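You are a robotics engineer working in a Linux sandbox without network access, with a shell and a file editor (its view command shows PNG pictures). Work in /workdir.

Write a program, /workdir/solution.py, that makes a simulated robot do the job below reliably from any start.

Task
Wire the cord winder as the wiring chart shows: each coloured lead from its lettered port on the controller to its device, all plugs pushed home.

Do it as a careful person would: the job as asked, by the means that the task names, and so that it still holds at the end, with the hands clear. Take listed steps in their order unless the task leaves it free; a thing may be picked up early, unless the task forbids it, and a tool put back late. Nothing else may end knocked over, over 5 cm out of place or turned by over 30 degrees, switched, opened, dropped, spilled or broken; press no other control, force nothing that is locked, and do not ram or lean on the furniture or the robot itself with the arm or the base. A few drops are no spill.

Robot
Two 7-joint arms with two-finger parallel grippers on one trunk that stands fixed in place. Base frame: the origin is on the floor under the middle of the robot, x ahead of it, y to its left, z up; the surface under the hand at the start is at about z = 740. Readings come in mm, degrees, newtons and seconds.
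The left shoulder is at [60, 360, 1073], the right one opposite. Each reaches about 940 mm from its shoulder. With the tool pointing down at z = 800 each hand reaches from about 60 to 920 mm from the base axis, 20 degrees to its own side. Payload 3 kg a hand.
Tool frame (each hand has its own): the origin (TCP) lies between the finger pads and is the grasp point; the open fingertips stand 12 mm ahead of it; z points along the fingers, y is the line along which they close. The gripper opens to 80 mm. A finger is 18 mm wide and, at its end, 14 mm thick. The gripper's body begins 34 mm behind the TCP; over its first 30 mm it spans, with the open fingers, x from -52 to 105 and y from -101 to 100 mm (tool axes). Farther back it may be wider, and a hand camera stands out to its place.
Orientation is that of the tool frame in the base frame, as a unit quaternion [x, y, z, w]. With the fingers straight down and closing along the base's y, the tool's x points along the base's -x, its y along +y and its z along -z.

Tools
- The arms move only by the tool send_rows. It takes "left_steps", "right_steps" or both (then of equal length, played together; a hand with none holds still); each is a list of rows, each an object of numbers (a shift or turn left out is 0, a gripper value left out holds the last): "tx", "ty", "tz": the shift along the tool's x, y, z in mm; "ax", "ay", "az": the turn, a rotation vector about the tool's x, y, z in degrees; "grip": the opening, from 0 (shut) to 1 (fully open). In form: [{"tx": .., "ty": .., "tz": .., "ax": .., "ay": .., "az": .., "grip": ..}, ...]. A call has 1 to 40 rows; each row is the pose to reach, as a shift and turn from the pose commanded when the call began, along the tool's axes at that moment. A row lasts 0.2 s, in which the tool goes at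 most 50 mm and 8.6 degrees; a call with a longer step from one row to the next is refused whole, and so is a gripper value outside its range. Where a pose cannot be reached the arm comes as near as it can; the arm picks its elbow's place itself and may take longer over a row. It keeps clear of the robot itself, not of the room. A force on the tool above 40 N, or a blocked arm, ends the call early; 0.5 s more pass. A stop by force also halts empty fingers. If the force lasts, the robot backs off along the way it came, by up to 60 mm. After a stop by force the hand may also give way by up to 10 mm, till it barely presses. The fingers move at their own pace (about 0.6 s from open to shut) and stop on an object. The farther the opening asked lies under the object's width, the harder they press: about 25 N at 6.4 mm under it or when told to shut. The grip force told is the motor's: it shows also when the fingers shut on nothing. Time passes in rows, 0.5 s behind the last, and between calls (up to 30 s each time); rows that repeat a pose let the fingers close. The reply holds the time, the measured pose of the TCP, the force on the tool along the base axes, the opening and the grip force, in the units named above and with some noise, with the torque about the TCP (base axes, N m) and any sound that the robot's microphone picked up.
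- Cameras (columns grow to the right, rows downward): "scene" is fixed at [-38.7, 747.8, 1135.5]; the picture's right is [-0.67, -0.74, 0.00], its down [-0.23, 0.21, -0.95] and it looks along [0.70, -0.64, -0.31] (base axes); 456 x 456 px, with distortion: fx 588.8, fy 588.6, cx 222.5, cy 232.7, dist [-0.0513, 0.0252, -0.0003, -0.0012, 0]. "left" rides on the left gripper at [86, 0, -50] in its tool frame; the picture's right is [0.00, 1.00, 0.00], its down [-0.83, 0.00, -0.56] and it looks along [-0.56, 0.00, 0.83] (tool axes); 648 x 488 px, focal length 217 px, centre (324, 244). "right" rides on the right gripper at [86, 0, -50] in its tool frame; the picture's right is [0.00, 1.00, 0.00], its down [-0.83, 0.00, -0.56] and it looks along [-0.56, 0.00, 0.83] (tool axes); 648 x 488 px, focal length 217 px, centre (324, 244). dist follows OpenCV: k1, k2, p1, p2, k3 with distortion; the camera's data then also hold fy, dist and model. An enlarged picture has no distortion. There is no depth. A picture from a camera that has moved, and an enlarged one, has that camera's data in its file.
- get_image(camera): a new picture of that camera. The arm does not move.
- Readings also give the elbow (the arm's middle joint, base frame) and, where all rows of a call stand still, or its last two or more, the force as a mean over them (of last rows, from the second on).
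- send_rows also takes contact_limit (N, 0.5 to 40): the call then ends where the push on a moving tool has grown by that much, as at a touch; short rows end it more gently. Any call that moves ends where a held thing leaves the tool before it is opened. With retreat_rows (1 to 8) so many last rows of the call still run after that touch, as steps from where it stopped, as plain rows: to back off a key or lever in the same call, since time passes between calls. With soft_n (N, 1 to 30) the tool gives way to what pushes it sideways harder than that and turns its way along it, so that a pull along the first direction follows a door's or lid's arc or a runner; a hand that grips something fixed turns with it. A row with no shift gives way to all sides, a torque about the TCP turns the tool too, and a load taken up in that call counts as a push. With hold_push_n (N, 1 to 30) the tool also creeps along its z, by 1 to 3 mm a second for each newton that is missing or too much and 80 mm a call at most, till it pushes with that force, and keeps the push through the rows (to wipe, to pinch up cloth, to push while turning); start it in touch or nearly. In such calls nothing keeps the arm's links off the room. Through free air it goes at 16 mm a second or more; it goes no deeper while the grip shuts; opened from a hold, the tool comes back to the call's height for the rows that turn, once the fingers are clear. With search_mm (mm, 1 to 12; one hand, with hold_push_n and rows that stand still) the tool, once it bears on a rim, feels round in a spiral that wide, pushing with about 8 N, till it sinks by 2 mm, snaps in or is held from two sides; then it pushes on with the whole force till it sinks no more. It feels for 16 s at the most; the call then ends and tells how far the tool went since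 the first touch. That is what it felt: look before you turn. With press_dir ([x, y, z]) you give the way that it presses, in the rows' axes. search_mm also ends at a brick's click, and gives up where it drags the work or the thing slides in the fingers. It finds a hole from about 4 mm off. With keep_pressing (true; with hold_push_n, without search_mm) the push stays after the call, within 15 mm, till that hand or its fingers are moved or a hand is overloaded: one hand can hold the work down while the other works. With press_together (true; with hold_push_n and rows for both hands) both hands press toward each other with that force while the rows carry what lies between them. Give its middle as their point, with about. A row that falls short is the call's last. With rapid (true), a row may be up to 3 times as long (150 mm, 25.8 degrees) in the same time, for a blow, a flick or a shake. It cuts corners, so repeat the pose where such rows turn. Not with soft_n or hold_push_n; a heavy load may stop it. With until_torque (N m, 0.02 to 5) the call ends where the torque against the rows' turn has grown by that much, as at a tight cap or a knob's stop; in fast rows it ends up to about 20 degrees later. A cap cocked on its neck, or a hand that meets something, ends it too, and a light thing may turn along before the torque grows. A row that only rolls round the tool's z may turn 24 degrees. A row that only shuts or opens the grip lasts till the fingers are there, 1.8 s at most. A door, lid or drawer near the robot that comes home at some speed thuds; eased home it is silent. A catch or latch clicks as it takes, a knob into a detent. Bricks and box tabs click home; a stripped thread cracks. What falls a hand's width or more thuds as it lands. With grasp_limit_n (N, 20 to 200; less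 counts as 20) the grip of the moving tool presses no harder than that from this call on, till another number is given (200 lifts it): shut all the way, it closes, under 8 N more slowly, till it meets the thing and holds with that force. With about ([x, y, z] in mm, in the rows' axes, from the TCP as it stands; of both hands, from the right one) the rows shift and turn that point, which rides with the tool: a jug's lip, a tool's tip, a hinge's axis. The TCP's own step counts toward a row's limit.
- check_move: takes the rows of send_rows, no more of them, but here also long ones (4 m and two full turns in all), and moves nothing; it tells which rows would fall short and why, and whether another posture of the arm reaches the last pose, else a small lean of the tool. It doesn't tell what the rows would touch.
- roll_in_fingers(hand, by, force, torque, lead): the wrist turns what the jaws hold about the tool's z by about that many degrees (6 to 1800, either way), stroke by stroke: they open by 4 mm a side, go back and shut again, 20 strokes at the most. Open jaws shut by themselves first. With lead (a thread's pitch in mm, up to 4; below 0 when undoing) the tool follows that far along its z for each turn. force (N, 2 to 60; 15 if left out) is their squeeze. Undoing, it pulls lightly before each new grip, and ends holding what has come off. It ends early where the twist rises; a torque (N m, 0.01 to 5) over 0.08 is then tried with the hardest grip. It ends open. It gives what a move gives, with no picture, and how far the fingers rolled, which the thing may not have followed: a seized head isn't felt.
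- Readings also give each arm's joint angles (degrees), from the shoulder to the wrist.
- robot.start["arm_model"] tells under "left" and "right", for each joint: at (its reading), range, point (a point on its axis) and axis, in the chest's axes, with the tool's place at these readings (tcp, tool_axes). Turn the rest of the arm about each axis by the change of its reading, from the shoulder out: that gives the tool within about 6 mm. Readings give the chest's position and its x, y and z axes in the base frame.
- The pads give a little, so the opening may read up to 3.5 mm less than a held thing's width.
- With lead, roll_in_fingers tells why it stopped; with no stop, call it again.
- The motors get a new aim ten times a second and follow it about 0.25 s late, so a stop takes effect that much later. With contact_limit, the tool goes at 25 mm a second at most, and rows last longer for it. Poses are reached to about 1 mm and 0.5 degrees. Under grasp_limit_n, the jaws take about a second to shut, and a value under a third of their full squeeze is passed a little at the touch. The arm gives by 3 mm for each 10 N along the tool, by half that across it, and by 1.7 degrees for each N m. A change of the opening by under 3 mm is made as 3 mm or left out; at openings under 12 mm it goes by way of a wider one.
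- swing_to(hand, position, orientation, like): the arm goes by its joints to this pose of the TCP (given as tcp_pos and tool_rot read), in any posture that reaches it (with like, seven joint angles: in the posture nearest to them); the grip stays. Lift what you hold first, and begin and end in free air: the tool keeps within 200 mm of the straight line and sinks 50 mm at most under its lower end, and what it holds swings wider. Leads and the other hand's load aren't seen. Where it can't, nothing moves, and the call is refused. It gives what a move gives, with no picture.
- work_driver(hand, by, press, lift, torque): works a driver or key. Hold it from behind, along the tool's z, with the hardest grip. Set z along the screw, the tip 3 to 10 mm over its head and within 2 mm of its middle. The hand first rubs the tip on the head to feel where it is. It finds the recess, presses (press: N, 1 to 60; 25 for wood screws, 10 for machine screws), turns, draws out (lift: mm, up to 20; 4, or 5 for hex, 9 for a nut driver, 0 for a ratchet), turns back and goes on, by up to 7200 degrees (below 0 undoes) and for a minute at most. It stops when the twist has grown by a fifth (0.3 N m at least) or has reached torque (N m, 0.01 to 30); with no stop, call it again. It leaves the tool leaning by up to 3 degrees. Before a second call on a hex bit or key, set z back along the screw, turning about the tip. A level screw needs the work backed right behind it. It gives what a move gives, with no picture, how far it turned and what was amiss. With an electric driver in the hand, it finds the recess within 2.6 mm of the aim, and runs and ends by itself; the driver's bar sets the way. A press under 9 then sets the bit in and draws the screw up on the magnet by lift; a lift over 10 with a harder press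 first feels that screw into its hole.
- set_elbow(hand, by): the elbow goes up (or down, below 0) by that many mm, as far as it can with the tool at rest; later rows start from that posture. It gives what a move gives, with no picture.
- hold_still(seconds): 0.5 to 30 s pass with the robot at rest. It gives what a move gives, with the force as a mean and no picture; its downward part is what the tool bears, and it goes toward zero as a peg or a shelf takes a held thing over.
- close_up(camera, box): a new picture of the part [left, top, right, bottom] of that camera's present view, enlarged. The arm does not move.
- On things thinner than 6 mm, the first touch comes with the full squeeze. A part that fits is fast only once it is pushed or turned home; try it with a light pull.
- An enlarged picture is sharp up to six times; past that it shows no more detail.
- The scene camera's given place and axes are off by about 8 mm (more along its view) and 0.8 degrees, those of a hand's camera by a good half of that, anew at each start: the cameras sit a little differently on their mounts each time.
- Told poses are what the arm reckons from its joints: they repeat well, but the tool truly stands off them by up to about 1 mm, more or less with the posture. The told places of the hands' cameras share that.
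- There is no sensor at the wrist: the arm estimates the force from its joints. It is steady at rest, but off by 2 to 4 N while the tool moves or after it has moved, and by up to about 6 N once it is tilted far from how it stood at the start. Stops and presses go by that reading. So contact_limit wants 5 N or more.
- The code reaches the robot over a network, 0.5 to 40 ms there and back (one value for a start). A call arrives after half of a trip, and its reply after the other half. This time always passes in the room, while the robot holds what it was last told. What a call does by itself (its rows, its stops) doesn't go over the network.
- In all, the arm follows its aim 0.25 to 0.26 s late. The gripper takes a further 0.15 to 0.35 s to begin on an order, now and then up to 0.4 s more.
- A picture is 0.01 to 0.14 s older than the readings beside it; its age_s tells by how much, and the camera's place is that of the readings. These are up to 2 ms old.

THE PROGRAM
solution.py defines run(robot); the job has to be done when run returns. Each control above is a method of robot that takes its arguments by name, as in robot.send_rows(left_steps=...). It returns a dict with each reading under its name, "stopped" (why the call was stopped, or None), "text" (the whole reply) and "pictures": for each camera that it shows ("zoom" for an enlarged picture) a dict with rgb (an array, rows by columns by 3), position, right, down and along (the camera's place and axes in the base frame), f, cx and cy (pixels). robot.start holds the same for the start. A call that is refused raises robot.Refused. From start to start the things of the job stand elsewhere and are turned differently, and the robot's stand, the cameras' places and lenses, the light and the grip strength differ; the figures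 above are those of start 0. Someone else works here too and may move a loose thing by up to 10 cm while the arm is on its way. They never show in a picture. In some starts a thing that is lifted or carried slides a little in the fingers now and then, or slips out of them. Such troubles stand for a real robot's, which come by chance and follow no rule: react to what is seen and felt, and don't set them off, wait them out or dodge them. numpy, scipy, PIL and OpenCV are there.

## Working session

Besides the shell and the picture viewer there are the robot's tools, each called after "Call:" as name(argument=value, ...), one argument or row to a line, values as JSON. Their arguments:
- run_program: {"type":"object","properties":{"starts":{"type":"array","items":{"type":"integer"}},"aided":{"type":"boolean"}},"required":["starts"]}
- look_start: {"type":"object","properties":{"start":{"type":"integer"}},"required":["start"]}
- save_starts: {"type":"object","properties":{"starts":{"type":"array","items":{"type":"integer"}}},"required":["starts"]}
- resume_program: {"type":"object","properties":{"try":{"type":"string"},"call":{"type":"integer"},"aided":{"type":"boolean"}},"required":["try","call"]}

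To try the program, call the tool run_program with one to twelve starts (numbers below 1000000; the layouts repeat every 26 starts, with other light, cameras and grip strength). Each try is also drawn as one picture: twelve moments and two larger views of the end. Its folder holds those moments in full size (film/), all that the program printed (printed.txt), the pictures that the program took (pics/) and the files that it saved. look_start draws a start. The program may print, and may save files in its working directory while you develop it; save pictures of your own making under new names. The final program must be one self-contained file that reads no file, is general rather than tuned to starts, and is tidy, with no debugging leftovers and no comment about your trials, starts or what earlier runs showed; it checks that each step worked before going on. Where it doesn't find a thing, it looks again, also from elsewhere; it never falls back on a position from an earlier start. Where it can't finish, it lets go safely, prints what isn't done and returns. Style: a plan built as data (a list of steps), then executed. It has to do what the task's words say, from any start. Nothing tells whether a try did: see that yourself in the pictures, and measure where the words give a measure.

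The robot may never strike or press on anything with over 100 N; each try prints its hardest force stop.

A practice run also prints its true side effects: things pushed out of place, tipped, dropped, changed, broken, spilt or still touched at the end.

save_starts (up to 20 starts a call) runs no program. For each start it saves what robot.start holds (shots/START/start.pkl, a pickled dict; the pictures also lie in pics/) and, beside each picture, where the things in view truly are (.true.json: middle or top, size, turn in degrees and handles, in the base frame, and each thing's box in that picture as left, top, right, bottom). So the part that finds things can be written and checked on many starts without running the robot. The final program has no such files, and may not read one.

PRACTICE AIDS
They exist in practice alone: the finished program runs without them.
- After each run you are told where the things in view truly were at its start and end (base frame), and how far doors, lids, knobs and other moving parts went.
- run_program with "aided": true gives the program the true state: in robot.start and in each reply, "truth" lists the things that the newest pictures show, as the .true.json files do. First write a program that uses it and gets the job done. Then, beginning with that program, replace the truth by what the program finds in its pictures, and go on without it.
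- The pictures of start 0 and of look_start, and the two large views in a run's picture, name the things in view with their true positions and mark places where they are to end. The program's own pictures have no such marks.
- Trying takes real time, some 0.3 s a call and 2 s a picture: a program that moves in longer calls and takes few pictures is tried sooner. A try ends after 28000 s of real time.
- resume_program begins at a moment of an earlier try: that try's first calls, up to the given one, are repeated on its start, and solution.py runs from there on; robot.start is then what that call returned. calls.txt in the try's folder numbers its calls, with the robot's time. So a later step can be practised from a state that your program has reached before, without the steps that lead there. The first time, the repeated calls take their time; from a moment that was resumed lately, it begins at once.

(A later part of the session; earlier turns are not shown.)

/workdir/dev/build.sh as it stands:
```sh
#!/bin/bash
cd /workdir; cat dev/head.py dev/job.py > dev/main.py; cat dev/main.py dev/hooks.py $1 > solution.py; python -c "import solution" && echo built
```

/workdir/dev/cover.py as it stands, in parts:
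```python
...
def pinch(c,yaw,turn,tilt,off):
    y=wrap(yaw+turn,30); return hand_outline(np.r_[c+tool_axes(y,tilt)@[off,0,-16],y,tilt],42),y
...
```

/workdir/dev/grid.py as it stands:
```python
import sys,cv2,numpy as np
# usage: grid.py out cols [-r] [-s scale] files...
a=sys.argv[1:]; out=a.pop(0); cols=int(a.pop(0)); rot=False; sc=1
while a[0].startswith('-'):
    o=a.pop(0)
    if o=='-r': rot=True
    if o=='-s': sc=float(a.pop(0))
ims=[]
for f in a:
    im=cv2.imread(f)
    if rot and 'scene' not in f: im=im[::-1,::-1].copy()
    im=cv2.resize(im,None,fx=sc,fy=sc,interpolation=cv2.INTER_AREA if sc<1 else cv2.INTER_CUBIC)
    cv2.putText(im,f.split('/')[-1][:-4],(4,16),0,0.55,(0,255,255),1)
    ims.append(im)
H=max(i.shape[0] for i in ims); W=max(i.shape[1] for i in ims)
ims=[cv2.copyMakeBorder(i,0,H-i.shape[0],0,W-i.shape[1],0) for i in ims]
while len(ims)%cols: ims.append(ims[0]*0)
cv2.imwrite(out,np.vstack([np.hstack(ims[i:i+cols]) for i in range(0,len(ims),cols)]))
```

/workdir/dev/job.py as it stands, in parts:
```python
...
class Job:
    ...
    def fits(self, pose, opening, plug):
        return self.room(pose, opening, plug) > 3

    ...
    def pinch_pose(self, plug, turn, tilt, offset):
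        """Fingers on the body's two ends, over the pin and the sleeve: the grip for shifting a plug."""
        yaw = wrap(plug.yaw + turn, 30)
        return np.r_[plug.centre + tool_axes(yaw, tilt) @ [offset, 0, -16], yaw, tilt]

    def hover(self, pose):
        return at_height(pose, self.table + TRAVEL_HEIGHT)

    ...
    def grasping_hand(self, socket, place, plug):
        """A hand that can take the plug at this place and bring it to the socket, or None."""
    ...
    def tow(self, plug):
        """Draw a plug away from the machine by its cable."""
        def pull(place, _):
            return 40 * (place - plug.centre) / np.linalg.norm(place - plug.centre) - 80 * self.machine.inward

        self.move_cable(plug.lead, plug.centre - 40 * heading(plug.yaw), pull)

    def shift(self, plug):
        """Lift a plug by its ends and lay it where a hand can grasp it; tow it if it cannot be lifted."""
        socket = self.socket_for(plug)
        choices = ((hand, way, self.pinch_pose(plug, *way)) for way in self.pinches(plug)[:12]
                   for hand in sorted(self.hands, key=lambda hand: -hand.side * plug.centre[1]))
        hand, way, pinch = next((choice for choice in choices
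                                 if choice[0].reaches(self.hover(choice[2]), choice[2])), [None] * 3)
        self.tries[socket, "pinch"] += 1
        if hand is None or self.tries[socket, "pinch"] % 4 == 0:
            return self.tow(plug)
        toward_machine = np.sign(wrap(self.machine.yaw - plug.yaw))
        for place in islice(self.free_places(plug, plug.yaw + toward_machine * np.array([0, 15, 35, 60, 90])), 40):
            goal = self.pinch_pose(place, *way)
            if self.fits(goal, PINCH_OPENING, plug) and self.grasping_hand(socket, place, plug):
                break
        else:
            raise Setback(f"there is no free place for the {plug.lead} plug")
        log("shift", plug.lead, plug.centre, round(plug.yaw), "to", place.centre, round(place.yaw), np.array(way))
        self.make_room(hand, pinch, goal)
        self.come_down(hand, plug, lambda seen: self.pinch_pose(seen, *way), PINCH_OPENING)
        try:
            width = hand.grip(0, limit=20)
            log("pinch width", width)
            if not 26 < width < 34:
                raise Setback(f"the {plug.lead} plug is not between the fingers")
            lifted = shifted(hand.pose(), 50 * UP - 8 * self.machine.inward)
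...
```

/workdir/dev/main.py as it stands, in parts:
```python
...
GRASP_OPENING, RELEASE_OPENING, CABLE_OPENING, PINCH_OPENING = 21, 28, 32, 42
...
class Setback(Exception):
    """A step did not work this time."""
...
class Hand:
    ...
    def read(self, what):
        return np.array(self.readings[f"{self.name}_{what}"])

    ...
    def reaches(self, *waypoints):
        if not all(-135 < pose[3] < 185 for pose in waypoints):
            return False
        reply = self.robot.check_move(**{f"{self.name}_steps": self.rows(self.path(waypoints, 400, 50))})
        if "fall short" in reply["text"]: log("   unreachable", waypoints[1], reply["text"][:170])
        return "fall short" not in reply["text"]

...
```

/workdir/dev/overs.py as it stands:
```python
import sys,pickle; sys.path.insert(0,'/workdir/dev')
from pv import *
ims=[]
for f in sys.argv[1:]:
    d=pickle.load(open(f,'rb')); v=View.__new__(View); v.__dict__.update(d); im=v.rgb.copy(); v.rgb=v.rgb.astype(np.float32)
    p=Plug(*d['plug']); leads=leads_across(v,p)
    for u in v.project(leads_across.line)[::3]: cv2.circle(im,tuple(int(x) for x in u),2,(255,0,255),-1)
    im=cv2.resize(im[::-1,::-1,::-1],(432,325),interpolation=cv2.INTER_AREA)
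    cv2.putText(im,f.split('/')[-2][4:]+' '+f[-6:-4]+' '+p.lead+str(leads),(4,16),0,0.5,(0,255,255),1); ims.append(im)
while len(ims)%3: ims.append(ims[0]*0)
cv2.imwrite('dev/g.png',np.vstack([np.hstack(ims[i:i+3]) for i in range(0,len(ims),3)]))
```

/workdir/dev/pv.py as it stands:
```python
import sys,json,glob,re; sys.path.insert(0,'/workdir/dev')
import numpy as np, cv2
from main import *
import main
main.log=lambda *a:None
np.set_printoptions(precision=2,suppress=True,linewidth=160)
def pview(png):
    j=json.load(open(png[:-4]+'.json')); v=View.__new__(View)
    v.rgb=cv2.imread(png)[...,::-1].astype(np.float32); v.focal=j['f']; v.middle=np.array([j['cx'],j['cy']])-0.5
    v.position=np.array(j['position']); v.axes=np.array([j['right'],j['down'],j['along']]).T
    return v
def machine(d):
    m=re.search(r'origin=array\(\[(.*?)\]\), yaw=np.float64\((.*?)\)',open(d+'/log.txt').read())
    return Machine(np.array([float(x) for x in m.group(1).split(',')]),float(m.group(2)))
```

```bash
cd /workdir && d=$(ls -d runs/*_start43 | tail -1); grep -v "drive" $d/log.txt | cut -c1-190; python dev/overs.py $d/over*.pkl
```

```text
   unreachable [765.4 119.3 789.8  -0.1  25. ] right hand would fall short: row 2, 3 (row 2: the arm would meet the other arm; short by 66.0 mm and 4.0 degrees; no clear posture reaches the 
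press False gap 3.5 [-0.2 -7.5]
SETBACK no plug is home in sensor
   unreachable [765.4 119.3 789.8  -0.1  25. ] right hand would fall short: row 2, 3 (row 2: the arm would meet the other arm; short by 67.0 mm and 4.0 degrees; no clear posture reaches the 
take out sensor False
   across white {'yellow': np.False_}
   option sensor 3.0 {'yellow': np.False_} ['yellow']
   option lamp 0.0 {} []
== lamp yellow [727.3 146.3 747.3] 85 0.97 1.5 None of 6 t 433.8 [] [] j3 [-0.0, -9.0]
shift yellow [727.3 146.3 747.3] 85 to [660.6 206.5 747.3] 85 [-90.  15.   0.]
down left yellow seen [726.4 146.7 747.3] 85 0.99 1.7 crowded True touched False [-0.1 -0.2  0.5  0.  -0. ]
pinch width 29.1
   across white {'yellow': np.True_}
   option sensor 4.0 {'yellow': np.True_} []
   option lamp 0.0 {} []
== lamp yellow [676.2 206.6 747.3] 142 0.93 1.7 None of 6 t 467.6 [] [] j3 [3.0, -11.0]
shift yellow [676.2 206.6 747.3] 142 to [649.7 256.7 747.3] 82 [90. 15.  0.]
down left yellow seen [675.1 207.3 747.3] 142 0.99 1.7 crowded True touched False [ 0.3 -0.   0.3 -0.3 -0.2]
pinch width 29.1
SETBACK the left arm falls short
untwist left [ 76.1  67.4 -83.6 101.5  68.9  79.8 -22.4]
   across white {'yellow': np.True_}
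   option sensor 4.0 {'yellow': np.True_} []
   option lamp 1.5 {} []
== lamp yellow [637.9 252.  747.3] -75 0.97 1.4 left of 7 t 515.8 [] [] j3 [4.0, -8.0]
   cables beside 0.000 at ends 0.000
down left yellow seen [636.8 251.2 747.3] -75 0.75 1.1 crowded False touched False [-0.4  0.2  0.1  0.3 -0.1]
grasp width 13.8 44.2
aim lamp rear [-0.6 -0.2 -0.3] pitch -0.25 clarity 0.85 0.62 holes [array([ 0. ,  1. , -0.4])]
enter depth -0.9 [-10.9  -0.6  -0.4  -0.1   0.1] [-0.9 -0.3  0.7] the force on the tool changed by as much
aim lamp rear [-0.5 -0.2 -0.4] pitch -0.5 clarity 0.86 0.68 holes [array([ 0. ,  0.6, -0.6])]
enter depth 2.3 [-7.7  0.4  0.  -0.1  0.1] [-1.7  1.   0.6] the force on the tool changed by as much
pushed True True
   option sensor 0.0 {} []
== sensor white [670.  163.9 747.3] 16 0.94 0.6 left of 6 t 572.7 [] [] j3 [-38.0, -8.0]
   cables beside 0.000 at ends 0.000
down left white seen [669.8 163.6 747.3] 17 0.72 1.0 crowded False touched False [ 0.1  0.3  0.1 -0.1 -0. ]
grasp width 13.5 44.1
aim sensor rear [-1.4 -0.1 -0.8] pitch 0.5 clarity 0.86 0.72 holes [array([ 0. ,  0.6, -0.6])]
enter depth 4.5 [-25.5   0.1  -0.3  -0.3   0.1] [-0.3  0.9 -0.5] 
pushed True True
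```

View /workdir/dev/g.png

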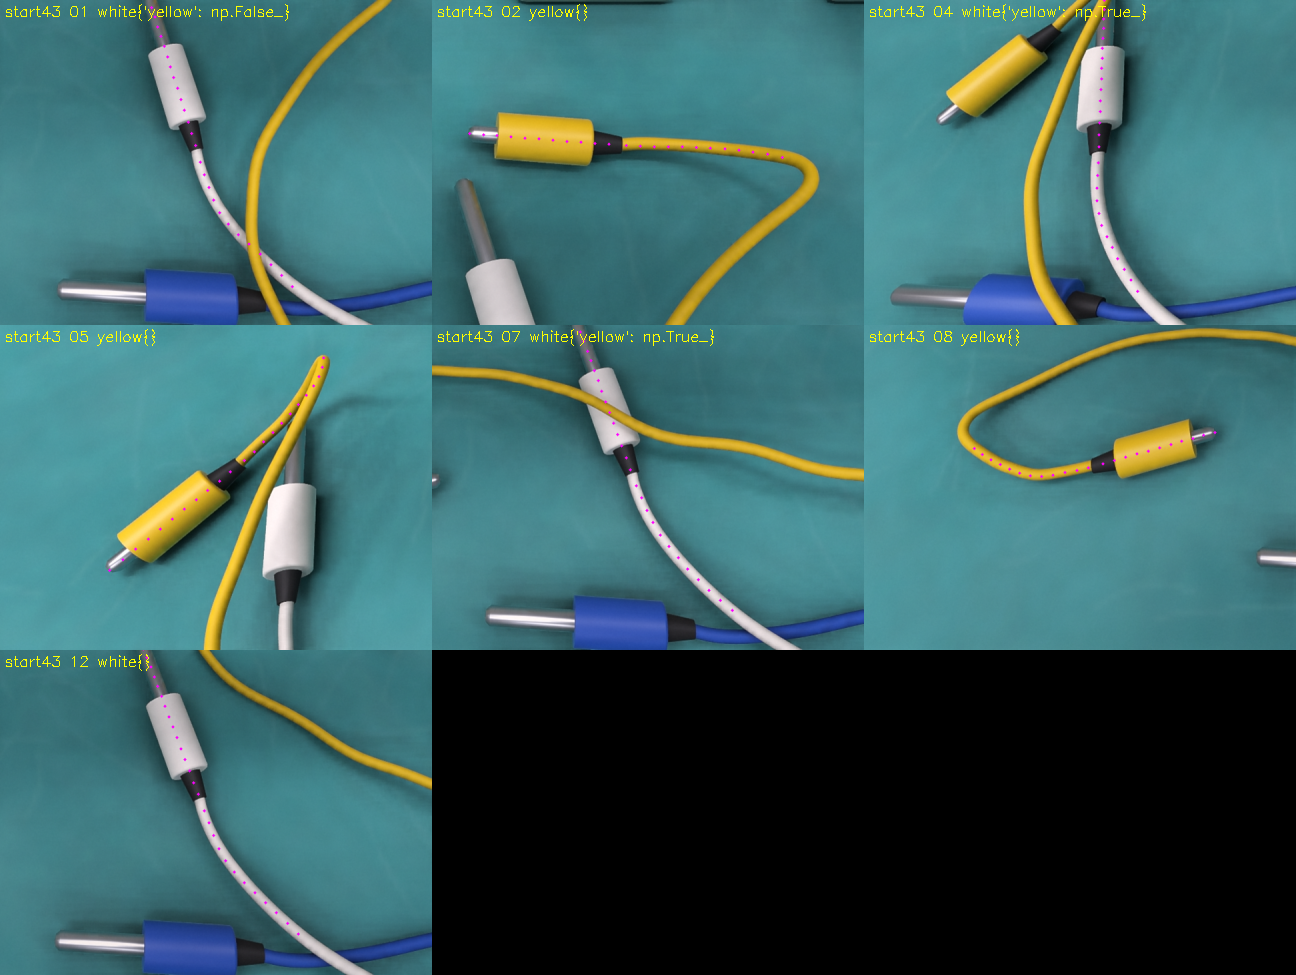

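```bash
cd /workdir && python - <<'E'
j=open('dev/job.py').read()
a='''            goal = self.pinch_pose(place, *way)
            if self.fits(goal, PINCH_OPENING, plug) and self.grasping_hand(socket, place, plug):
                break
'''
assert a in j
j=j.replace(a,'''            goal = self.pinch_pose(place, *way)
            if (abs(goal[3] - pinch[3]) < 100 and self.fits(goal, PINCH_OPENING, plug)
                    and hand.reaches(self.hover(pinch), pinch, goal) and self.grasping_hand(socket, place, plug)):
                break
''')
a='''            raise Setback(f"there is no free place for the {plug.lead} plug")
'''
assert a in j
j=j.replace(a,'''            return self.tow(plug)
''')
open('dev/job.py','w').write(j)
E
dev/build.sh
```

```text
built
```

Call:
run_program(
  starts=[69,103,104,105,106,107,108,109,110,111,112,113],
  aided=true,
)

```text
start 69: the program ran to its end; ended at 673 s after 446 calls; force stops 0; side effects: none; picture: runs/031_start69/film.png
truly, at the start (base frame, mm): red lead middle [730.0, -57.0, 743.0]; red plug middle [722.0, 220.0, 747.0], turned 2.0 degrees; red plug middle [736.0, -335.0, 747.0], turned -179.0 degrees; blue lead middle [673.0, -150.0, 744.0]; blue plug middle [655.0, 135.0, 747.0], turned -170.0 degrees; blue plug middle [680.0, -436.0, 747.0], turned 0.0 degrees; yellow lead middle [691.0, 59.0, 743.0]; yellow plug middle [682.0, 337.0, 747.0], turned 8.0 degrees; yellow plug middle [701.0, -218.0, 747.0], turned 4.0 degrees; white lead middle [666.0, -59.0, 744.0]; white plug middle [668.0, 228.0, 747.0], turned 2.0 degrees; white plug middle [660.0, -346.0, 747.0], turned 180.0 degrees
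truly, at the end (base frame, mm): red lead middle [681.0, -192.0, 769.0]; red plug middle [772.0, -83.0, 780.0], turned 91.0 degrees; red plug middle [772.0, -380.0, 780.0], turned -90.0 degrees; blue lead middle [666.0, -141.0, 758.0]; blue plug middle [782.0, -37.0, 780.0], turned -91.0 degrees; blue plug middle [782.0, -245.0, 780.0], turned 90.0 degrees; yellow lead middle [713.0, 56.0, 762.0]; yellow plug middle [772.0, 240.0, 780.0], turned 90.0 degrees; yellow plug middle [772.0, 9.0, 780.0], turned 94.0 degrees; white lead middle [658.0, -32.0, 758.0]; white plug middle [782.0, 120.0, 780.0], turned -90.0 degrees; white plug middle [782.0, -129.0, 780.0], turned -90.0 degrees; red bobbin middle [677.0, -679.0, 766.0], turned -90.0 degrees; red bobbin middle [757.0, -679.0, 766.0], turned -90.0 degrees; wiring chart middle [1034.0, -160.0, 873.0], turned -73.0 degrees; gold bobbin middle [677.0, -747.0, 766.0], turned -90.0 degrees
All eight plugs are home.

start 103: the program ran to its end; ended at 660 s after 433 calls; force stops 0; side effects: none; picture: runs/031_start103/film.png
truly, at the start (base frame, mm): red lead middle [650.0, -191.0, 746.0]; red plug middle [684.0, 74.0, 747.0], turned 0.0 degrees; red plug middle [665.0, -462.0, 747.0], turned -180.0 degrees; blue lead middle [651.0, -27.0, 744.0]; blue plug middle [562.0, 237.0, 747.0], turned 39.0 degrees; blue plug middle [630.0, -307.0, 748.0], turned 159.0 degrees; yellow lead middle [630.0, 66.0, 744.0]; yellow plug middle [658.0, 342.0, 747.0], turned 175.0 degrees; yellow plug middle [603.0, -209.0, 747.0], turned 0.0 degrees; white lead middle [617.0, -133.0, 743.0]; white plug middle [602.0, 154.0, 747.0], turned 10.0 degrees; white plug middle [626.0, -421.0, 747.0],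 turned -177.0 degrees
truly, at the end (base frame, mm): red lead middle [589.0, -209.0, 756.0]; red plug middle [672.0, -83.0, 780.0], turned -127.0 degrees; red plug middle [672.0, -380.0, 780.0], turned -87.0 degrees; blue lead middle [613.0, -85.0, 760.0]; blue plug middle [682.0, -37.0, 780.0], turned 93.0 degrees; blue plug middle [682.0, -245.0, 780.0], turned 90.0 degrees; yellow lead middle [579.0, 74.0, 757.0]; yellow plug middle [672.0, 240.0, 780.0], turned -90.0 degrees; yellow plug middle [672.0, 9.0, 780.0], turned -92.0 degrees; white lead middle [560.0, -48.0, 763.0]; white plug middle [682.0, 120.0, 780.0], turned -91.0 degrees; white plug middle [682.0, -129.0, 780.0], turned -90.0 degrees; red bobbin middle [577.0, -679.0, 766.0], turned -90.0 degrees; red bobbin middle [657.0, -679.0, 766.0], turned -90.0 degrees; wiring chart middle [936.0, -25.0, 873.0], turned -107.0 degrees; white bobbin middle [657.0, -747.0, 766.0], turned -90.0 degrees
All eight plugs are home.

start 104: the program ran to its end; ended at 615 s after 401 calls; force stops 0; side effects: none; picture: runs/031_start104/film.png
truly, at the start (base frame, mm): red lead middle [635.0, 146.0, 743.0]; red plug middle [626.0, 424.0, 747.0], turned 2.0 degrees; red plug middle [673.0, -124.0, 748.0], turned -144.0 degrees; blue lead middle [548.0, 95.0, 743.0]; blue plug middle [550.0, 382.0, 747.0], turned 1.0 degrees; blue plug middle [544.0, -194.0, 747.0], turned 1.0 degrees; yellow lead middle [618.0, 48.0, 744.0]; yellow plug middle [586.0, 323.0, 747.0], turned -174.0 degrees; yellow plug middle [654.0, -227.0, 747.0], turned 9.0 degrees; white lead middle [491.0, 153.0, 743.0]; white plug middle [492.0, 441.0, 747.0], turned 1.0 degrees; white plug middle [489.0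, -135.0, 747.0], turned 175.0 degrees; wiring chart middle [889.0, 154.0, 873.0], turned -94.0 degrees
truly, at the end (base frame, mm): red lead middle [595.0, -21.0, 763.0]; red plug middle [672.0, 67.0, 780.0], turned -91.0 degrees; red plug middle [672.0, -230.0, 780.0], turned 90.0 degrees; blue lead middle [574.0, 59.0, 765.0]; blue plug middle [682.0, 113.0, 780.0], turned -92.0 degrees; blue plug middle [682.0, -95.0, 780.0], turned 90.0 degrees; yellow lead middle [590.0, 204.0, 763.0]; yellow plug middle [672.0, 390.0, 780.0], turned 91.0 degrees; yellow plug middle [672.0, 159.0, 780.0], turned 93.0 degrees; white lead middle [538.0, 142.0, 757.0]; white plug middle [682.0, 270.0, 780.0], turned -87.0 degrees; white plug middle [682.0, 21.0, 780.0], turned -101.0 degrees; wiring chart middle [889.0, 154.0, 873.0], turned -94.0 degrees; red bobbin middle [577.0, -529.0, 766.0], turned -90.0 degrees; red bobbin middle [657.0, -529.0, 766.0], turned -90.0 degrees
connect counter - the left arm falls short
connect counter - the left arm falls short
connect counter - the left arm falls short
All eight plugs are home.

start 105: the program ran to its end; ended at 653 s after 428 calls; force stops 0; side effects: none; picture: runs/031_start105/film.png
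truly, at the start (base frame, mm): red lead middle [735.0, -126.0, 744.0]; red plug middle [769.0, 147.0, 747.0], turned -176.0 degrees; red plug middle [697.0, -401.0, 747.0], turned -7.0 degrees; blue lead middle [750.0, 7.0, 743.0]; blue plug middle [751.0, 293.0, 747.0], turned 0.0 degrees; blue plug middle [746.0, -279.0, 747.0], turned 2.0 degrees; yellow lead middle [695.0, -42.0, 743.0]; yellow plug middle [709.0, 236.0, 747.0], turned 3.0 degrees; yellow plug middle [681.0, -319.0, 747.0], turned -1.0 degrees; white lead middle [613.0, -68.0, 743.0]; white plug middle [631.0, 219.0, 747.0], turned -3.0 degrees; white plug middle [594.0, -356.0, 747.0], turned 171.0 degrees
truly, at the end (base frame, mm): red lead middle [669.0, -188.0, 759.0]; red plug middle [772.0, -83.0, 780.0], turned 88.0 degrees; red plug middle [772.0, -380.0, 780.0], turned -91.0 degrees; blue lead middle [682.0, -76.0, 766.0]; blue plug middle [782.0, -37.0, 780.0], turned -90.0 degrees; blue plug middle [782.0, -245.0, 780.0], turned -87.0 degrees; yellow lead middle [659.0, 72.0, 762.0]; yellow plug middle [772.0, 240.0, 780.0], turned 89.0 degrees; yellow plug middle [772.0, 9.0, 780.0], turned -92.0 degrees; white lead middle [645.0, -23.0, 757.0]; white plug middle [782.0, 120.0, 780.0], turned -89.0 degrees; white plug middle [782.0, -129.0, 780.0], turned -94.0 degrees; red bobbin middle [677.0, -679.0, 766.0], turned -90.0 degrees; red bobbin middle [757.0, -679.0, 766.0], turned -90.0 degrees; wiring chart middle [1018.0, -126.0, 873.0], turned -99.0 degrees
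All eight plugs are home.

start 106: the program ran to its end; ended at 640 s after 421 calls; force stops 0; side effects: none; picture: runs/031_start106/film.png
truly, at the start (base frame, mm): red lead middle [630.0, -143.0, 743.0]; red plug middle [623.0, 134.0, 747.0], turned -6.0 degrees; red plug middle [644.0, -420.0, 747.0], turned -178.0 degrees; blue lead middle [549.0, -129.0, 743.0]; blue plug middle [558.0, 159.0, 747.0], turned 0.0 degrees; blue plug middle [539.0, -417.0, 747.0], turned 0.0 degrees; yellow lead middle [644.0, 76.0, 744.0]; yellow plug middle [685.0, 351.0, 747.0], turned 171.0 degrees; yellow plug middle [599.0, -198.0, 747.0], turned -10.0 degrees; white lead middle [501.0, 60.0, 743.0]; white plug middle [491.0, 348.0, 747.0], turned 3.0 degrees; white plug middle [510.0, -228.0, 747.0], turned 177.0 degrees
truly, at the end (base frame, mm): red lead middle [556.0, -216.0, 758.0]; red plug middle [672.0, -83.0, 780.0], turned -90.0 degrees; red plug middle [672.0, -380.0, 780.0], turned -90.0 degrees; blue lead middle [573.0, -135.0, 756.0]; blue plug middle [682.0, -37.0, 780.0], turned -91.0 degrees; blue plug middle [682.0, -245.0, 780.0], turned 90.0 degrees; yellow lead middle [576.0, 70.0, 758.0]; yellow plug middle [672.0, 240.0, 780.0], turned -89.0 degrees; yellow plug middle [672.0, 9.0, 780.0], turned 91.0 degrees; white lead middle [537.0, -7.0, 757.0]; white plug middle [682.0, 120.0, 780.0], turned -89.0 degrees; white plug middle [682.0, -129.0, 780.0], turned -106.0 degrees; red bobbin middle [577.0, -679.0, 766.0], turned -90.0 degrees; red bobbin middle [657.0, -679.0, 766.0], turned -90.0 degrees; wiring chart middle [892.0, -28.0, 873.0], turned -90.0 degrees; gold bobbin middle [577.0, -747.0, 766.0], turned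 -90.0 degrees
connect B - the yellow lead is not alone between the fingers
connect B - the yellow lead is not alone between the fingers
All eight plugs are home.

start 107: the program ran to its end; ended at 563 s after 367 calls; force stops 0; side effects: none; picture: runs/031_start107/film.png
truly, at the start (base frame, mm): red lead middle [620.0, -177.0, 743.0]; red plug middle [641.0, 100.0, 747.0], turned -4.0 degrees; red plug middle [599.0, -454.0, 747.0], turned 175.0 degrees; blue lead middle [529.0, -118.0, 744.0]; blue plug middle [522.0, 167.0, 747.0], turned -1.0 degrees; blue plug middle [536.0, -404.0, 747.0], turned -179.0 degrees; yellow lead middle [579.0, -58.0, 743.0]; yellow plug middle [572.0, 220.0, 747.0], turned 10.0 degrees; yellow plug middle [588.0, -336.0, 747.0], turned 3.0 degrees; white lead middle [518.0, 41.0, 744.0]; white plug middle [552.0, 325.0, 747.0], turned -6.0 degrees; white plug middle [493.0, -241.0, 747.0], turned -169.0 degrees
truly, at the end (base frame, mm): red lead middle [574.0, -191.0, 760.0]; red plug middle [672.0, -83.0, 780.0], turned -91.0 degrees; red plug middle [672.0, -380.0, 780.0], turned -89.0 degrees; blue lead middle [564.0, -113.0, 757.0]; blue plug middle [682.0, -37.0, 780.0], turned -90.0 degrees; blue plug middle [682.0, -245.0, 780.0], turned 90.0 degrees; yellow lead middle [589.0, 53.0, 761.0]; yellow plug middle [672.0, 240.0, 780.0], turned -90.0 degrees; yellow plug middle [672.0, 9.0, 780.0], turned 91.0 degrees; white lead middle [545.0, 9.0, 756.0]; white plug middle [682.0, 120.0, 780.0], turned -90.0 degrees; white plug middle [682.0, -129.0, 780.0], turned -102.0 degrees; red bobbin middle [577.0, -679.0, 766.0], turned -90.0 degrees; red bobbin middle [657.0, -679.0,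 766.0], turned -90.0 degrees; wiring chart middle [921.0, -32.0, 873.0], turned -81.0 degrees; gold bobbin middle [577.0, -747.0, 766.0], turned -90.0 degrees
feel_table - the right arm falls short
All eight plugs are home.

start 108: the program ran to its end; ended at 628 s after 423 calls; force stops 0; side effects: none; picture: runs/031_start108/film.png
truly, at the start (base frame, mm): red lead middle [727.0, -113.0, 743.0]; red plug middle [706.0, 164.0, 747.0], turned 5.0 degrees; red plug middle [748.0, -390.0, 747.0], turned -176.0 degrees; blue lead middle [654.0, -128.0, 744.0]; blue plug middle [667.0, 158.0, 747.0], turned -3.0 degrees; blue plug middle [638.0, -416.0, 747.0], turned 177.0 degrees; yellow lead middle [672.0, -42.0, 743.0]; yellow plug middle [676.0, 235.0, 747.0], turned 179.0 degrees; yellow plug middle [662.0, -319.0, 747.0], turned -1.0 degrees; white lead middle [590.0, -28.0, 743.0]; white plug middle [581.0, 260.0, 747.0], turned 3.0 degrees; white plug middle [599.0, -316.0, 747.0], turned 177.0 degrees
truly, at the end (base frame, mm): red lead middle [683.0, -189.0, 759.0]; red plug middle [772.0, -83.0, 780.0], turned -92.0 degrees; red plug middle [772.0, -380.0, 780.0], turned -89.0 degrees; blue lead middle [645.0, -107.0, 760.0]; blue plug middle [782.0, -37.0, 780.0], turned -89.0 degrees; blue plug middle [782.0, -245.0, 780.0], turned -90.0 degrees; yellow lead middle [669.0, 64.0, 763.0]; yellow plug middle [772.0, 240.0, 780.0], turned 90.0 degrees; yellow plug middle [772.0, 8.0, 780.0], turned 96.0 degrees; white lead middle [639.0, -10.0, 758.0]; white plug middle [782.0, 120.0, 780.0], turned -86.0 degrees; white plug middle [782.0, -129.0, 780.0], turned 102.0 degrees; red bobbin middle [677.0, -679.0, 766.0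], turned -90.0 degrees; red bobbin middle [757.0, -679.0, 766.0], turned -90.0 degrees; gold bobbin middle [677.0, -747.0, 766.0], turned -90.0 degrees
All eight plugs are home.

start 109: the program ran to its end; ended at 613 s after 422 calls; force stops 0; side effects: none; picture: runs/031_start109/film.png
truly, at the start (base frame, mm): red lead middle [727.0, -51.0, 743.0]; red plug middle [751.0, 226.0, 747.0], turned -5.0 degrees; red plug middle [701.0, -327.0, 747.0], turned 174.0 degrees; blue lead middle [604.0, -31.0, 743.0]; blue plug middle [631.0, 255.0, 747.0], turned -3.0 degrees; blue plug middle [575.0, -318.0, 747.0], turned -3.0 degrees; yellow lead middle [720.0, 122.0, 743.0]; yellow plug middle [744.0, 399.0, 747.0], turned 3.0 degrees; yellow plug middle [698.0, -155.0, 747.0], turned -3.0 degrees; white lead middle [582.0, 127.0, 743.0]; white plug middle [584.0, 415.0, 747.0], turned 1.0 degrees; white plug middle [580.0, -161.0, 747.0], turned 174.0 degrees
truly, at the end (base frame, mm): red lead middle [683.0, -88.0, 760.0]; red plug middle [772.0, 17.0, 780.0], turned -92.0 degrees; red plug middle [772.0, -280.0, 780.0], turned -89.0 degrees; blue lead middle [666.0, -10.0, 757.0]; blue plug middle [782.0, 63.0, 780.0], turned -73.0 degrees; blue plug middle [782.0, -145.0, 780.0], turned 90.0 degrees; yellow lead middle [686.0, 159.0, 758.0]; yellow plug middle [772.0, 340.0, 780.0], turned -90.0 degrees; yellow plug middle [772.0, 109.0, 780.0], turned -98.0 degrees; white lead middle [638.0, 92.0, 756.0]; white plug middle [782.0, 220.0, 780.0], turned -88.0 degrees; white plug middle [782.0, -29.0, 780.0], turned 95.0 degrees; red bobbin middle [677.0, -579.0, 766.0], turned -90.0 degrees; red bobbin middle [757.0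, -579.0, 766.0], turned -90.0 degrees; wiring chart middle [1031.0, 135.0, 873.0], turned -75.0 degrees; gold bobbin middle [677.0, -647.0, 766.0], turned -90.0 degrees
All eight plugs are home.

start 110: the program ran to its end; ended at 578 s after 382 calls; force stops 0; side effects: none; picture: runs/031_start110/film.png
truly, at the start (base frame, mm): red lead middle [747.0, -91.0, 743.0]; red plug middle [752.0, 187.0, 747.0], turned -1.0 degrees; red plug middle [741.0, -369.0, 747.0], turned 178.0 degrees; blue lead middle [621.0, -70.0, 743.0]; blue plug middle [578.0, 214.0, 747.0], turned 10.0 degrees; blue plug middle [662.0, -355.0, 747.0], turned 11.0 degrees; yellow lead middle [734.0, 126.0, 743.0]; yellow plug middle [781.0, 400.0, 747.0], turned -2.0 degrees; yellow plug middle [688.0, -148.0, 747.0], turned -8.0 degrees; white lead middle [620.0, 75.0, 744.0]; white plug middle [627.0, 362.0, 747.0], turned 0.0 degrees; white plug middle [615.0, -211.0, 747.0], turned -172.0 degrees
truly, at the end (base frame, mm): red lead middle [690.0, -131.0, 759.0]; red plug middle [772.0, -33.0, 780.0], turned -94.0 degrees; red plug middle [772.0, -330.0, 780.0], turned -87.0 degrees; blue lead middle [655.0, -66.0, 758.0]; blue plug middle [782.0, 13.0, 780.0], turned -92.0 degrees; blue plug middle [782.0, -195.0, 780.0], turned 90.0 degrees; yellow lead middle [668.0, 137.0, 757.0]; yellow plug middle [771.0, 290.0, 779.0], turned -90.0 degrees; yellow plug middle [772.0, 58.0, 780.0], turned -93.0 degrees; white lead middle [639.0, 49.0, 757.0]; white plug middle [782.0, 170.0, 780.0], turned -90.0 degrees; white plug middle [782.0, -79.0, 780.0], turned -91.0 degrees; red bobbin middle [677.0, -629.0, 766.0], turned -90.0 degrees; red bobbin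 middle [757.0, -629.0, 766.0], turned -90.0 degrees; wiring chart middle [1036.0, 119.0, 873.0], turned -84.0 degrees; white bobbin middle [757.0, -697.0, 766.0], turned -90.0 degrees
All eight plugs are home.

start 111: the program ran to its end; ended at 585 s after 386 calls; force stops 1, the hardest at 40 N; side effects: none; picture: runs/031_start111/film.png
truly, at the start (base frame, mm): red lead middle [684.0, 13.0, 745.0]; red plug middle [729.0, 273.0, 747.0], turned -19.0 degrees; red plug middle [681.0, -257.0, 747.0], turned 172.0 degrees; blue lead middle [626.0, 29.0, 743.0]; blue plug middle [631.0, 317.0, 747.0], turned 0.0 degrees; blue plug middle [618.0, -259.0, 747.0], turned 1.0 degrees; yellow lead middle [706.0, 179.0, 743.0]; yellow plug middle [732.0, 453.0, 747.0], turned 174.0 degrees; yellow plug middle [683.0, -95.0, 747.0], turned -5.0 degrees; white lead middle [603.0, 159.0, 743.0]; white plug middle [596.0, 447.0, 747.0], turned 2.0 degrees; white plug middle [565.0, -121.0, 747.0], turned 155.0 degrees
truly, at the end (base frame, mm): red lead middle [662.0, -42.0, 758.0]; red plug middle [772.0, 67.0, 780.0], turned 92.0 degrees; red plug middle [772.0, -230.0, 780.0], turned 94.0 degrees; blue lead middle [651.0, 30.0, 757.0]; blue plug middle [782.0, 113.0, 780.0], turned -168.0 degrees; blue plug middle [782.0, -95.0, 780.0], turned 90.0 degrees; yellow lead middle [677.0, 211.0, 758.0]; yellow plug middle [772.0, 390.0, 780.0], turned -90.0 degrees; yellow plug middle [772.0, 159.0, 780.0], turned -92.0 degrees; white lead middle [647.0, 162.0, 758.0]; white plug middle [782.0, 270.0, 780.0], turned -90.0 degrees; white plug middle [782.0, 21.0, 780.0], turned -91.0 degrees; red bobbin middle [677.0, -529.0, 766.0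], turned -90.0 degrees; red bobbin middle [757.0, -529.0, 766.0], turned -90.0 degrees; wiring chart middle [1013.0, 40.0, 873.0], turned -97.0 degrees
All eight plugs are home.

start 112: the program ran to its end; ended at 628 s after 407 calls; force stops 0; side effects: none; picture: runs/031_start112/film.png
truly, at the start (base frame, mm): red lead middle [598.0, -121.0, 743.0]; red plug middle [602.0, 157.0, 747.0], turned 0.0 degrees; red plug middle [594.0, -398.0, 747.0], turned 179.0 degrees; blue lead middle [556.0, -115.0, 743.0]; blue plug middle [566.0, 173.0, 747.0], turned 0.0 degrees; blue plug middle [546.0, -403.0, 747.0], turned 0.0 degrees; yellow lead middle [650.0, -98.0, 743.0]; yellow plug middle [642.0, 180.0, 747.0], turned -178.0 degrees; yellow plug middle [661.0, -375.0, 747.0], turned 3.0 degrees; white lead middle [480.0, -94.0, 743.0]; white plug middle [473.0, 194.0, 747.0], turned 2.0 degrees; white plug middle [486.0, -381.0, 747.0], turned 176.0 degrees
truly, at the end (base frame, mm): red lead middle [570.0, -186.0, 757.0]; red plug middle [672.0, -83.0, 780.0], turned -90.0 degrees; red plug middle [672.0, -380.0, 780.0], turned -91.0 degrees; blue lead middle [567.0, -120.0, 756.0]; blue plug middle [682.0, -37.0, 780.0], turned 115.0 degrees; blue plug middle [682.0, -245.0, 780.0], turned 90.0 degrees; yellow lead middle [587.0, 69.0, 759.0]; yellow plug middle [672.0, 240.0, 780.0], turned 90.0 degrees; yellow plug middle [672.0, 9.0, 780.0], turned 92.0 degrees; white lead middle [547.0, -29.0, 757.0]; white plug middle [682.0, 120.0, 780.0], turned -88.0 degrees; white plug middle [682.0, -129.0, 780.0], turned -95.0 degrees; red bobbin middle [577.0, -679.0, 766.0], turned -90.0 degrees; red bobbin middle [657.0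, -679.0, 766.0], turned -90.0 degrees
All eight plugs are home.

start 113: the program ran to its end; ended at 969 s after 819 calls; force stops 0; side effects: none; picture: runs/031_start113/film.png
truly, at the start (base frame, mm): red lead middle [633.0, -77.0, 744.0]; red plug middle [658.0, 199.0, 747.0], turned -4.0 degrees; red plug middle [593.0, -353.0, 747.0], turned 171.0 degrees; blue lead middle [628.0, -132.0, 743.0]; blue plug middle [605.0, 153.0, 747.0], turned -1.0 degrees; blue plug middle [657.0, -418.0, 747.0], turned 10.0 degrees; yellow lead middle [573.0, 22.0, 744.0]; yellow plug middle [586.0, 293.0, 747.0], turned 1.0 degrees; yellow plug middle [457.0, -203.0, 749.0], turned 146.0 degrees; white lead middle [521.0, 73.0, 743.0]; white plug middle [547.0, 360.0, 747.0], turned -5.0 degrees; white plug middle [492.0, -213.0, 747.0], turned 174.0 degrees
truly, at the end (base frame, mm): red lead middle [604.0, -114.0, 760.0]; red plug middle [672.0, -33.0, 780.0], turned -89.0 degrees; red plug middle [672.0, -330.0, 780.0], turned -91.0 degrees; blue lead middle [556.0, -65.0, 761.0]; blue plug middle [682.0, 13.0, 780.0], turned -93.0 degrees; blue plug middle [682.0, -195.0, 780.0], turned 90.0 degrees; yellow lead middle [476.0, 52.0, 663.0]; yellow plug middle [671.0, 58.0, 780.0], turned -86.0 degrees; yellow plug middle [422.0, 57.0, 422.0], turned 134.0 degrees; white lead middle [538.0, 37.0, 757.0]; white plug middle [682.0, 170.0, 780.0], turned -87.0 degrees; white plug middle [682.0, -79.0, 780.0], turned 96.0 degrees; red bobbin middle [577.0, -629.0, 766.0], turned -90.0 degrees; red bobbin middle [657.0, -629.0, 766.0], turned -90.0 degrees; wiring chart middle [940.0, 87.0, 873.0], turned -73.0 degrees
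connect lamp - the yellow plug is no longer where it was seen
connect lamp - the yellow lead is not alone between the fingers
connect lamp - the yellow lead is not alone between the fingers
connect lamp - the yellow lead is not alone between the fingers
connect lamp - the yellow plug is no longer where it was seen
connect lamp - the yellow plug is no longer where it was seen
connect lamp - the yellow plug is no longer where it was seen
connect lamp - the yellow plug is no longer where it was seen
inspect lamp - no loose yellow plug is in sight
inspect lamp - no loose yellow plug is in sight
inspect lamp - no loose yellow plug is in sight
inspect lamp - no loose yellow plug is in sight
Not done: no plug is home in lamp
```

```bash
cd /workdir && grep -v "drive" runs/031_start113/log.txt | cut -c1-170 | sed -n 3,40p; echo ...; grep -nE "^==|^cable|SETBACK|MISS|FALSE" runs/031_start113/log.txt | cut -c1-150 | tail -42 | head -30; head -2 runs/031_start113/log.txt
```

```text
untwist left [-65.7  38.6  81.4 127.6 -47.5  56.3  44.3]
   option A 0.0 {} []
== A yellow [ 458.1 -203.5  747.5] -145 0.99 1.4 None of 8 t 59.3 [] [] j3 [14.0, 64.0]
   unreachable [ 453.1 -196.3  760.9  -55.4   33. ] right hand would fall short: row 5 (row 5: joint 6 at its end (1 is at the shoulder); short by 28.0 mm and 18.0 degree
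   unreachable [ 453.1 -196.3  760.9  -55.4   33. ] right hand would fall short: row 5 (row 5: joint 6 at its end (1 is at the shoulder); short by 31.0 mm and 18.0 degree
   unreachable [ 453.1 -196.3  760.9  -55.4   33. ] right hand would fall short: row 5 (row 5: joint 6 at its end (1 is at the shoulder); short by 28.0 mm and 17.0 degree
   unreachable [ 453.1 -196.3  760.9  -55.4   33. ] right hand would fall short: row 5 (row 5: joint 6 at its end (1 is at the shoulder); short by 31.0 mm and 18.0 degree
   unreachable [ 453.1 -196.3  760.9  -55.4   33. ] right hand would fall short: row 5 (row 5: joint 6 at its end (1 is at the shoulder); short by 23.0 mm and 16.0 degree
   unreachable [ 453.1 -196.3  760.9  -55.4   33. ] right hand would fall short: row 5 (row 5: joint 6 at its end (1 is at the shoulder); short by 32.0 mm and 21.0 degree
   unreachable [ 453.1 -196.3  760.9  -55.4   33. ] right hand would fall short: row 5 (row 5: joint 6 at its end (1 is at the shoulder); short by 26.0 mm and 19.0 degree
   unreachable [ 453.1 -196.3  760.9  -55.4   33. ] right hand would fall short: row 5 (row 5: joint 6 at its end (1 is at the shoulder); short by 35.0 mm and 19.0 degree
   unreachable [ 453.1 -196.3  760.9  -55.4   33. ] right hand would fall short: row 5 (row 5: joint 6 at its end (1 is at the shoulder); short by 28.0 mm and 17.0 degree
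   unreachable [ 453.1 -196.3  760.9  -55.4   33. ] right hand would fall short: row 5 (row 5: joint 6 at its end (1 is at the shoulder); short by 36.0 mm and 20.0 degree
   unreachable [ 453.1 -196.3  760.9  -55.4   33. ] right hand would fall short: row 5 (row 5: joint 6 at its end (1 is at the shoulder); short by 32.0 mm and 18.0 degree
   unreachable [ 453.1 -196.3  760.9  -55.4   33. ] right hand would fall short: row 5 (row 5: joint 6 at its end (1 is at the shoulder); short by 23.0 mm and 16.0 degree
   unreachable [ 453.1 -196.3  760.9  -55.4   33. ] right hand would fall short: row 5 (row 5: joint 6 at its end (1 is at the shoulder); short by 36.0 mm and 20.0 degree
   unreachable [ 453.1 -196.3  760.9  -55.4   33. ] right hand would fall short: row 5 (row 5: joint 6 at its end (1 is at the shoulder); short by 35.0 mm and 18.0 degree
   unreachable [ 453.1 -196.3  760.9  -55.4   33. ] right hand would fall short: row 5 (row 5: joint 6 at its end (1 is at the shoulder); short by 36.0 mm and 21.0 degree
   unreachable [ 453.1 -196.3  760.9  -55.4   33. ] right hand would fall short: row 5 (row 5: joint 6 at its end (1 is at the shoulder); short by 20.0 mm and 15.0 degree
   unreachable [ 453.1 -196.3  760.9  -55.4   33. ] right hand would fall short: row 5 (row 5: joint 6 at its end (1 is at the shoulder); short by 36.0 mm and 21.0 degree
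   unreachable [ 453.1 -196.3  760.9  -55.4   33. ] right hand would fall short: row 5 (row 5: joint 6 at its end (1 is at the shoulder); short by 20.0 mm and 14.0 degree
   unreachable [ 453.1 -196.3  760.9  -55.4   33. ] right hand would fall short: row 5 (row 5: joint 6 at its end (1 is at the shoulder); short by 23.0 mm and 15.0 degree
   unreachable [ 453.1 -196.3  760.9  -55.4   33. ] right hand would fall short: row 5 (row 5: joint 6 at its end (1 is at the shoulder); short by 18.0 mm and 13.0 degree
   unreachable [ 453.1 -196.3  760.9  -55.4   33. ] right hand would fall short: row 5 (row 5: joint 6 at its end (1 is at the shoulder); short by 26.0 mm and 16.0 degree
   unreachable [ 453.1 -196.3  760.9  -55.4   33. ] right hand would fall short: row 5 (row 5: joint 6 at its end (1 is at the shoulder); short by 20.0 mm and 15.0 degree
   unreachable [ 453.1 -196.3  760.9  -55.4   33. ] right hand would fall short: row 5 (row 5: joint 6 at its end (1 is at the shoulder); short by 36.0 mm and 21.0 degree
   unreachable [ 453.1 -196.3  760.9  -55.4   33. ] right hand would fall short: row 5 (row 5: joint 6 at its end (1 is at the shoulder); short by 32.0 mm and 17.0 degree
   unreachable [ 453.1 -196.3  760.9  -55.4   33. ] right hand would fall short: row 5 (row 5: joint 6 at its end (1 is at the shoulder); short by 42.0 mm and 20.0 degree
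   unreachable [ 453.1 -196.3  760.9  -55.4   33. ] right hand would fall short: row 5 (row 5: joint 6 at its end (1 is at the shoulder); short by 45.0 mm and 48.0 degree
   unreachable [ 453.1 -196.3  760.9  -55.4   33. ] right hand would fall short: row 5 (row 5: joint 6 at its end (1 is at the shoulder); short by 35.0 mm and 18.0 degree
   unreachable [ 453.1 -196.3  760.9  -55.4   33. ] right hand would fall short: row 5 (row 5: joint 6 at its end (1 is at the shoulder); short by 42.0 mm and 21.0 degree
   unreachable [ 453.1 -196.3  760.9  -55.4   33. ] right hand would fall short: row 5 (row 5: joint 6 at its end (1 is at the shoulder); short by 47.0 mm and 47.0 degree
   unreachable [ 453.1 -196.3  760.9  -55.4   33. ] right hand would fall short: row 5 (row 5: joint 6 at its end (1 is at the shoulder); short by 40.0 mm and 19.0 degree
   unreachable [ 453.1 -196.3  760.9  -55.4   33. ] right hand would fall short: row 5 (row 5: joint 6 at its end (1 is at the shoulder); short by 55.0 mm and 47.0 degree
   unreachable [ 453.1 -196.3  760.9  -55.4   33. ] right hand would fall short: row 5 (row 5: joint 6 at its end (1 is at the shoulder); short by 41.0 mm and 21.0 degree
   unreachable [ 453.1 -196.3  760.9  -55.4   33. ] right hand would fall short: row 4, 5 (row 4: joint 6 at its end (1 is at the shoulder); short by 3.0 mm and 3.0 degre
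   unreachable [ 453.1 -196.3  760.9  -55.4   33. ] right hand would fall short: row 5 (row 5: joint 6 at its end (1 is at the shoulder); short by 41.0 mm and 21.0 degree
   unreachable [ 453.1 -196.3  760.9  -55.4   33. ] right hand would fall short: row 5 (row 5: joint 6 at its end (1 is at the shoulder); short by 21.0 mm and 14.0 degree
...
394:FALSE yellow [542.   76.  747.5] 171 0.68 t 796.0
397:== lamp yellow [542.   76.  747.5] 171 0.68 0.7 None of 1 t 796.0 [] [] j3 [-39.0, 52.0]
399:SETBACK connect lamp the yellow plug is no longer where it was seen
400:MISS yellow (419.0, 75.0, 425.0) t 812.9
401:MISS yellow (419.0, 75.0, 425.0) t 818.5
402:MISS yellow (419.0, 75.0, 425.0) t 824.5
403:MISS yellow (419.0, 75.0, 425.0) t 828.7
404:FALSE yellow [542.1  75.  747.5] 172 0.64 t 828.7
406:== lamp yellow [542.1  75.  747.5] 172 0.64 0.7 None of 1 t 828.7 [] [] j3 [-41.0, 52.0]
407:cable yellow near [581.7  69.7 747.5] at [491.   56.7 754.9 -15.   15. ] -15 to [469.   43.4 754.9 -15.   15. ]
408:cable width 2.9 [-0.   0.4 -0.3  0.3  0.1]
409:cable end [15.5  7.2 35.5  0.2  0.4] 3.2 stopped in row 5 (left hand): the force on the tool changed by as much as was asked; the commanded p
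410:MISS yellow (427.0, 56.0, 423.0) t 854.2
411:FALSE yellow [535.9  77.7 747.5] 172 0.66 t 854.2
413:== lamp yellow [535.9  77.7 747.5] 172 0.66 0.7 None of 1 t 854.2 [] [] j3 [-44.0, 51.0]
415:SETBACK connect lamp the yellow plug is no longer where it was seen
422:MISS yellow (427.0, 56.0, 423.0) t 871.0
423:FALSE yellow [543.2  75.8 747.5] 173 0.67 t 871.0
426:== lamp yellow [543.2  75.8 747.5] 173 0.67 0.7 None of 1 t 871.0 ['blue'] [] j3 [-42.0, 50.0]
427:cable blue near [543.2  75.8 747.5] at [546.  -18.2 754.9  45.   15. ] 45 to [496.5  31.3 754.9  45.   15. ]
428:cable width 3.2 [ 0.2 -0.4  0.5 -0.3 -0.2]
429:cable end [ 0.3  0.3  6.  -0.   0.2] 3.2 
430:MISS yellow (422.0, 57.0, 422.0) t 901.9
431:MISS yellow (422.0, 57.0, 422.0) t 906.3
432:MISS yellow (422.0, 57.0, 422.0) t 912.0
433:MISS yellow (422.0, 57.0, 422.0) t 916.4
434:SETBACK inspect lamp no loose yellow plug is in sight
436:MISS yellow (422.0, 57.0, 422.0) t 916.4
437:MISS yellow (422.0, 57.0, 422.0) t 922.0
438:MISS yellow (422.0, 57.0, 422.0) t 928.9
table 740.8068830488676 [np.float64(740.2452387284394), np.float64(739.7640753541077)]
Machine(origin=array([688. , 289.8, 780. ]), yaw=np.float64(0.011456546566592736)) [(array([ 87.3,   1.9, -48.4]), array([ 0.2, -0.2,  0.1])), (array([ 92.9,   2.6, -54.7]), array([ 0. , -0.6,  0.1]))]
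```

```bash
cd /workdir && grep -vE "drive|unreach|option|cables beside|across" runs/031_start113/log.txt | cut -c1-150 | sed -n 4,24p; grep -vE "drive|unreach|option|cables beside|across" runs/035_start35/log.txt runs/023_start35/log.txt -h 2>/dev/null | cut -c1-150 | sed -n 3,16p; ls runs/031_start113/map*.jpg | head -12 | tr '\n' ' '; python dev/grid.py dev/g.png 1 -s 0.8 $(ls runs/031_start113/map*.jpg | head -4)
```

```text
== A yellow [ 458.1 -203.5  747.5] -145 0.99 1.4 None of 8 t 59.3 [] [] j3 [14.0, 64.0]
cable yellow near [ 491.  -180.8  747.5] at [ 529.1 -151.2  754.9   45.    15. ] 45 to [ 481.2 -127.6  754.9   45.    15. ]
cable width 3.2 [ 0.6  0.1  0.4 -0.2  0.3]
cable end [-0.6  0.2  6.   0.3 -0.2] 3.2 
MISS yellow (407.0, 211.0, 317.0) t 87.8
MISS yellow (407.0, 203.0, 316.0) t 87.8
MISS yellow (453.0, 149.0, 313.0) t 92.3
MISS yellow (454.0, 146.0, 313.0) t 92.3
MISS yellow (444.0, 103.0, 316.0) t 99.5
MISS yellow (446.0, 103.0, 316.0) t 99.5
MISS yellow (398.0, 154.0, 314.0) t 104.2
MISS yellow (401.0, 151.0, 314.0) t 104.2
== A yellow [542.9 238.1 747.5] 34 0.99 1.7 left of 7 t 104.2 [] [] j3 [12.0, 67.0]
down left yellow seen [545.6 241.  747.5] 34 0.71 0.8 crowded True touched False [ 0.1 -0.4 -0.2  0.2  0.3]
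grasp width 14.0 28.9
aim A rear [-3.8 -0.1  4.6] pitch -2.0 clarity 0.84 0.06 holes [array([-0. ,  0.1, -0.4])]
aim A rear [-3.6 -0.2  2.8] pitch -2.75 clarity 0.85 0.39 holes [array([ 0. , -0.1, -0.5])]
enter depth 4.0 [-6.   0.3  0.2 -0.2  0.6] [-1.8  0.5  1.9] 
pushed True True
MISS yellow (417.0, 74.0, 419.0) t 162.1
FALSE yellow [563.  100.2 747.5] -180 0.62 t 162.1
== A yellow [ 459.1 -203.1  747.8] -145 0.99 1.7 None of 8 t 54.8 []
shift yellow [ 459.1 -203.1  747.8] -145 to [ 512.8 -273.1  747.8] -85 [90. 33.  0.]
down right yellow seen [ 457.4 -204.6  747.8] -160 0.99 1.6 crowded True touched False [-0.1 -0.1  1.2 -0.3 -0.2]
pinch width 0.0
SETBACK connect A the yellow plug is not between the fingers
== A yellow [ 458.9 -218.3  747.8] -133 0.98 1.6 right of 8 t 78.1 []
down right yellow seen [ 455.9 -218.6  747.8] -134 0.75 1.0 crowded True touched False [-0.1 -0.1  0.2 -0.3 -0.1]
grasp width 13.6 36.6
aim A rear [-1.1  0.1 -0.2] pitch -0.75 clarity 0.90 0.50 holes [array([-0. , -0. , -0.8])]
enter depth 2.7 [-7.3  0.4 -1.  -0.3  0.1] [-3.9 -2.1 -0.7] 
pushed True True
== C red [659.5 198.8 747.8] 87 0.99 1.6 None of 10 t 140.4 []
shift red [659.5 198.8 747.8] 87 to [495.1 208.8 747.8] 87 [-90.  15.   0.]
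down left red seen [657.9 199.4 747.8] 85 1.0 1.7 crowded True touched False [ 0.3 -0.4 -0.7  0.   0.1]
runs/031_start113/map02_A.jpg runs/031_start113/map04_A.jpg runs/031_start113/map08_C.jpg runs/031_start113/map10_C.jpg runs/031_start113/map13_B.jpg runs/031_start113/map15_B.jpg runs/031_start113/map18_D.jpg runs/031_start113/map21_sensor.jpg runs/031_start113/map24_lamp.jpg runs/031_start113/map26_lamp.jpg runs/031_start113/map28_lamp.jpg runs/031_start113/map30_lamp.jpg 
```

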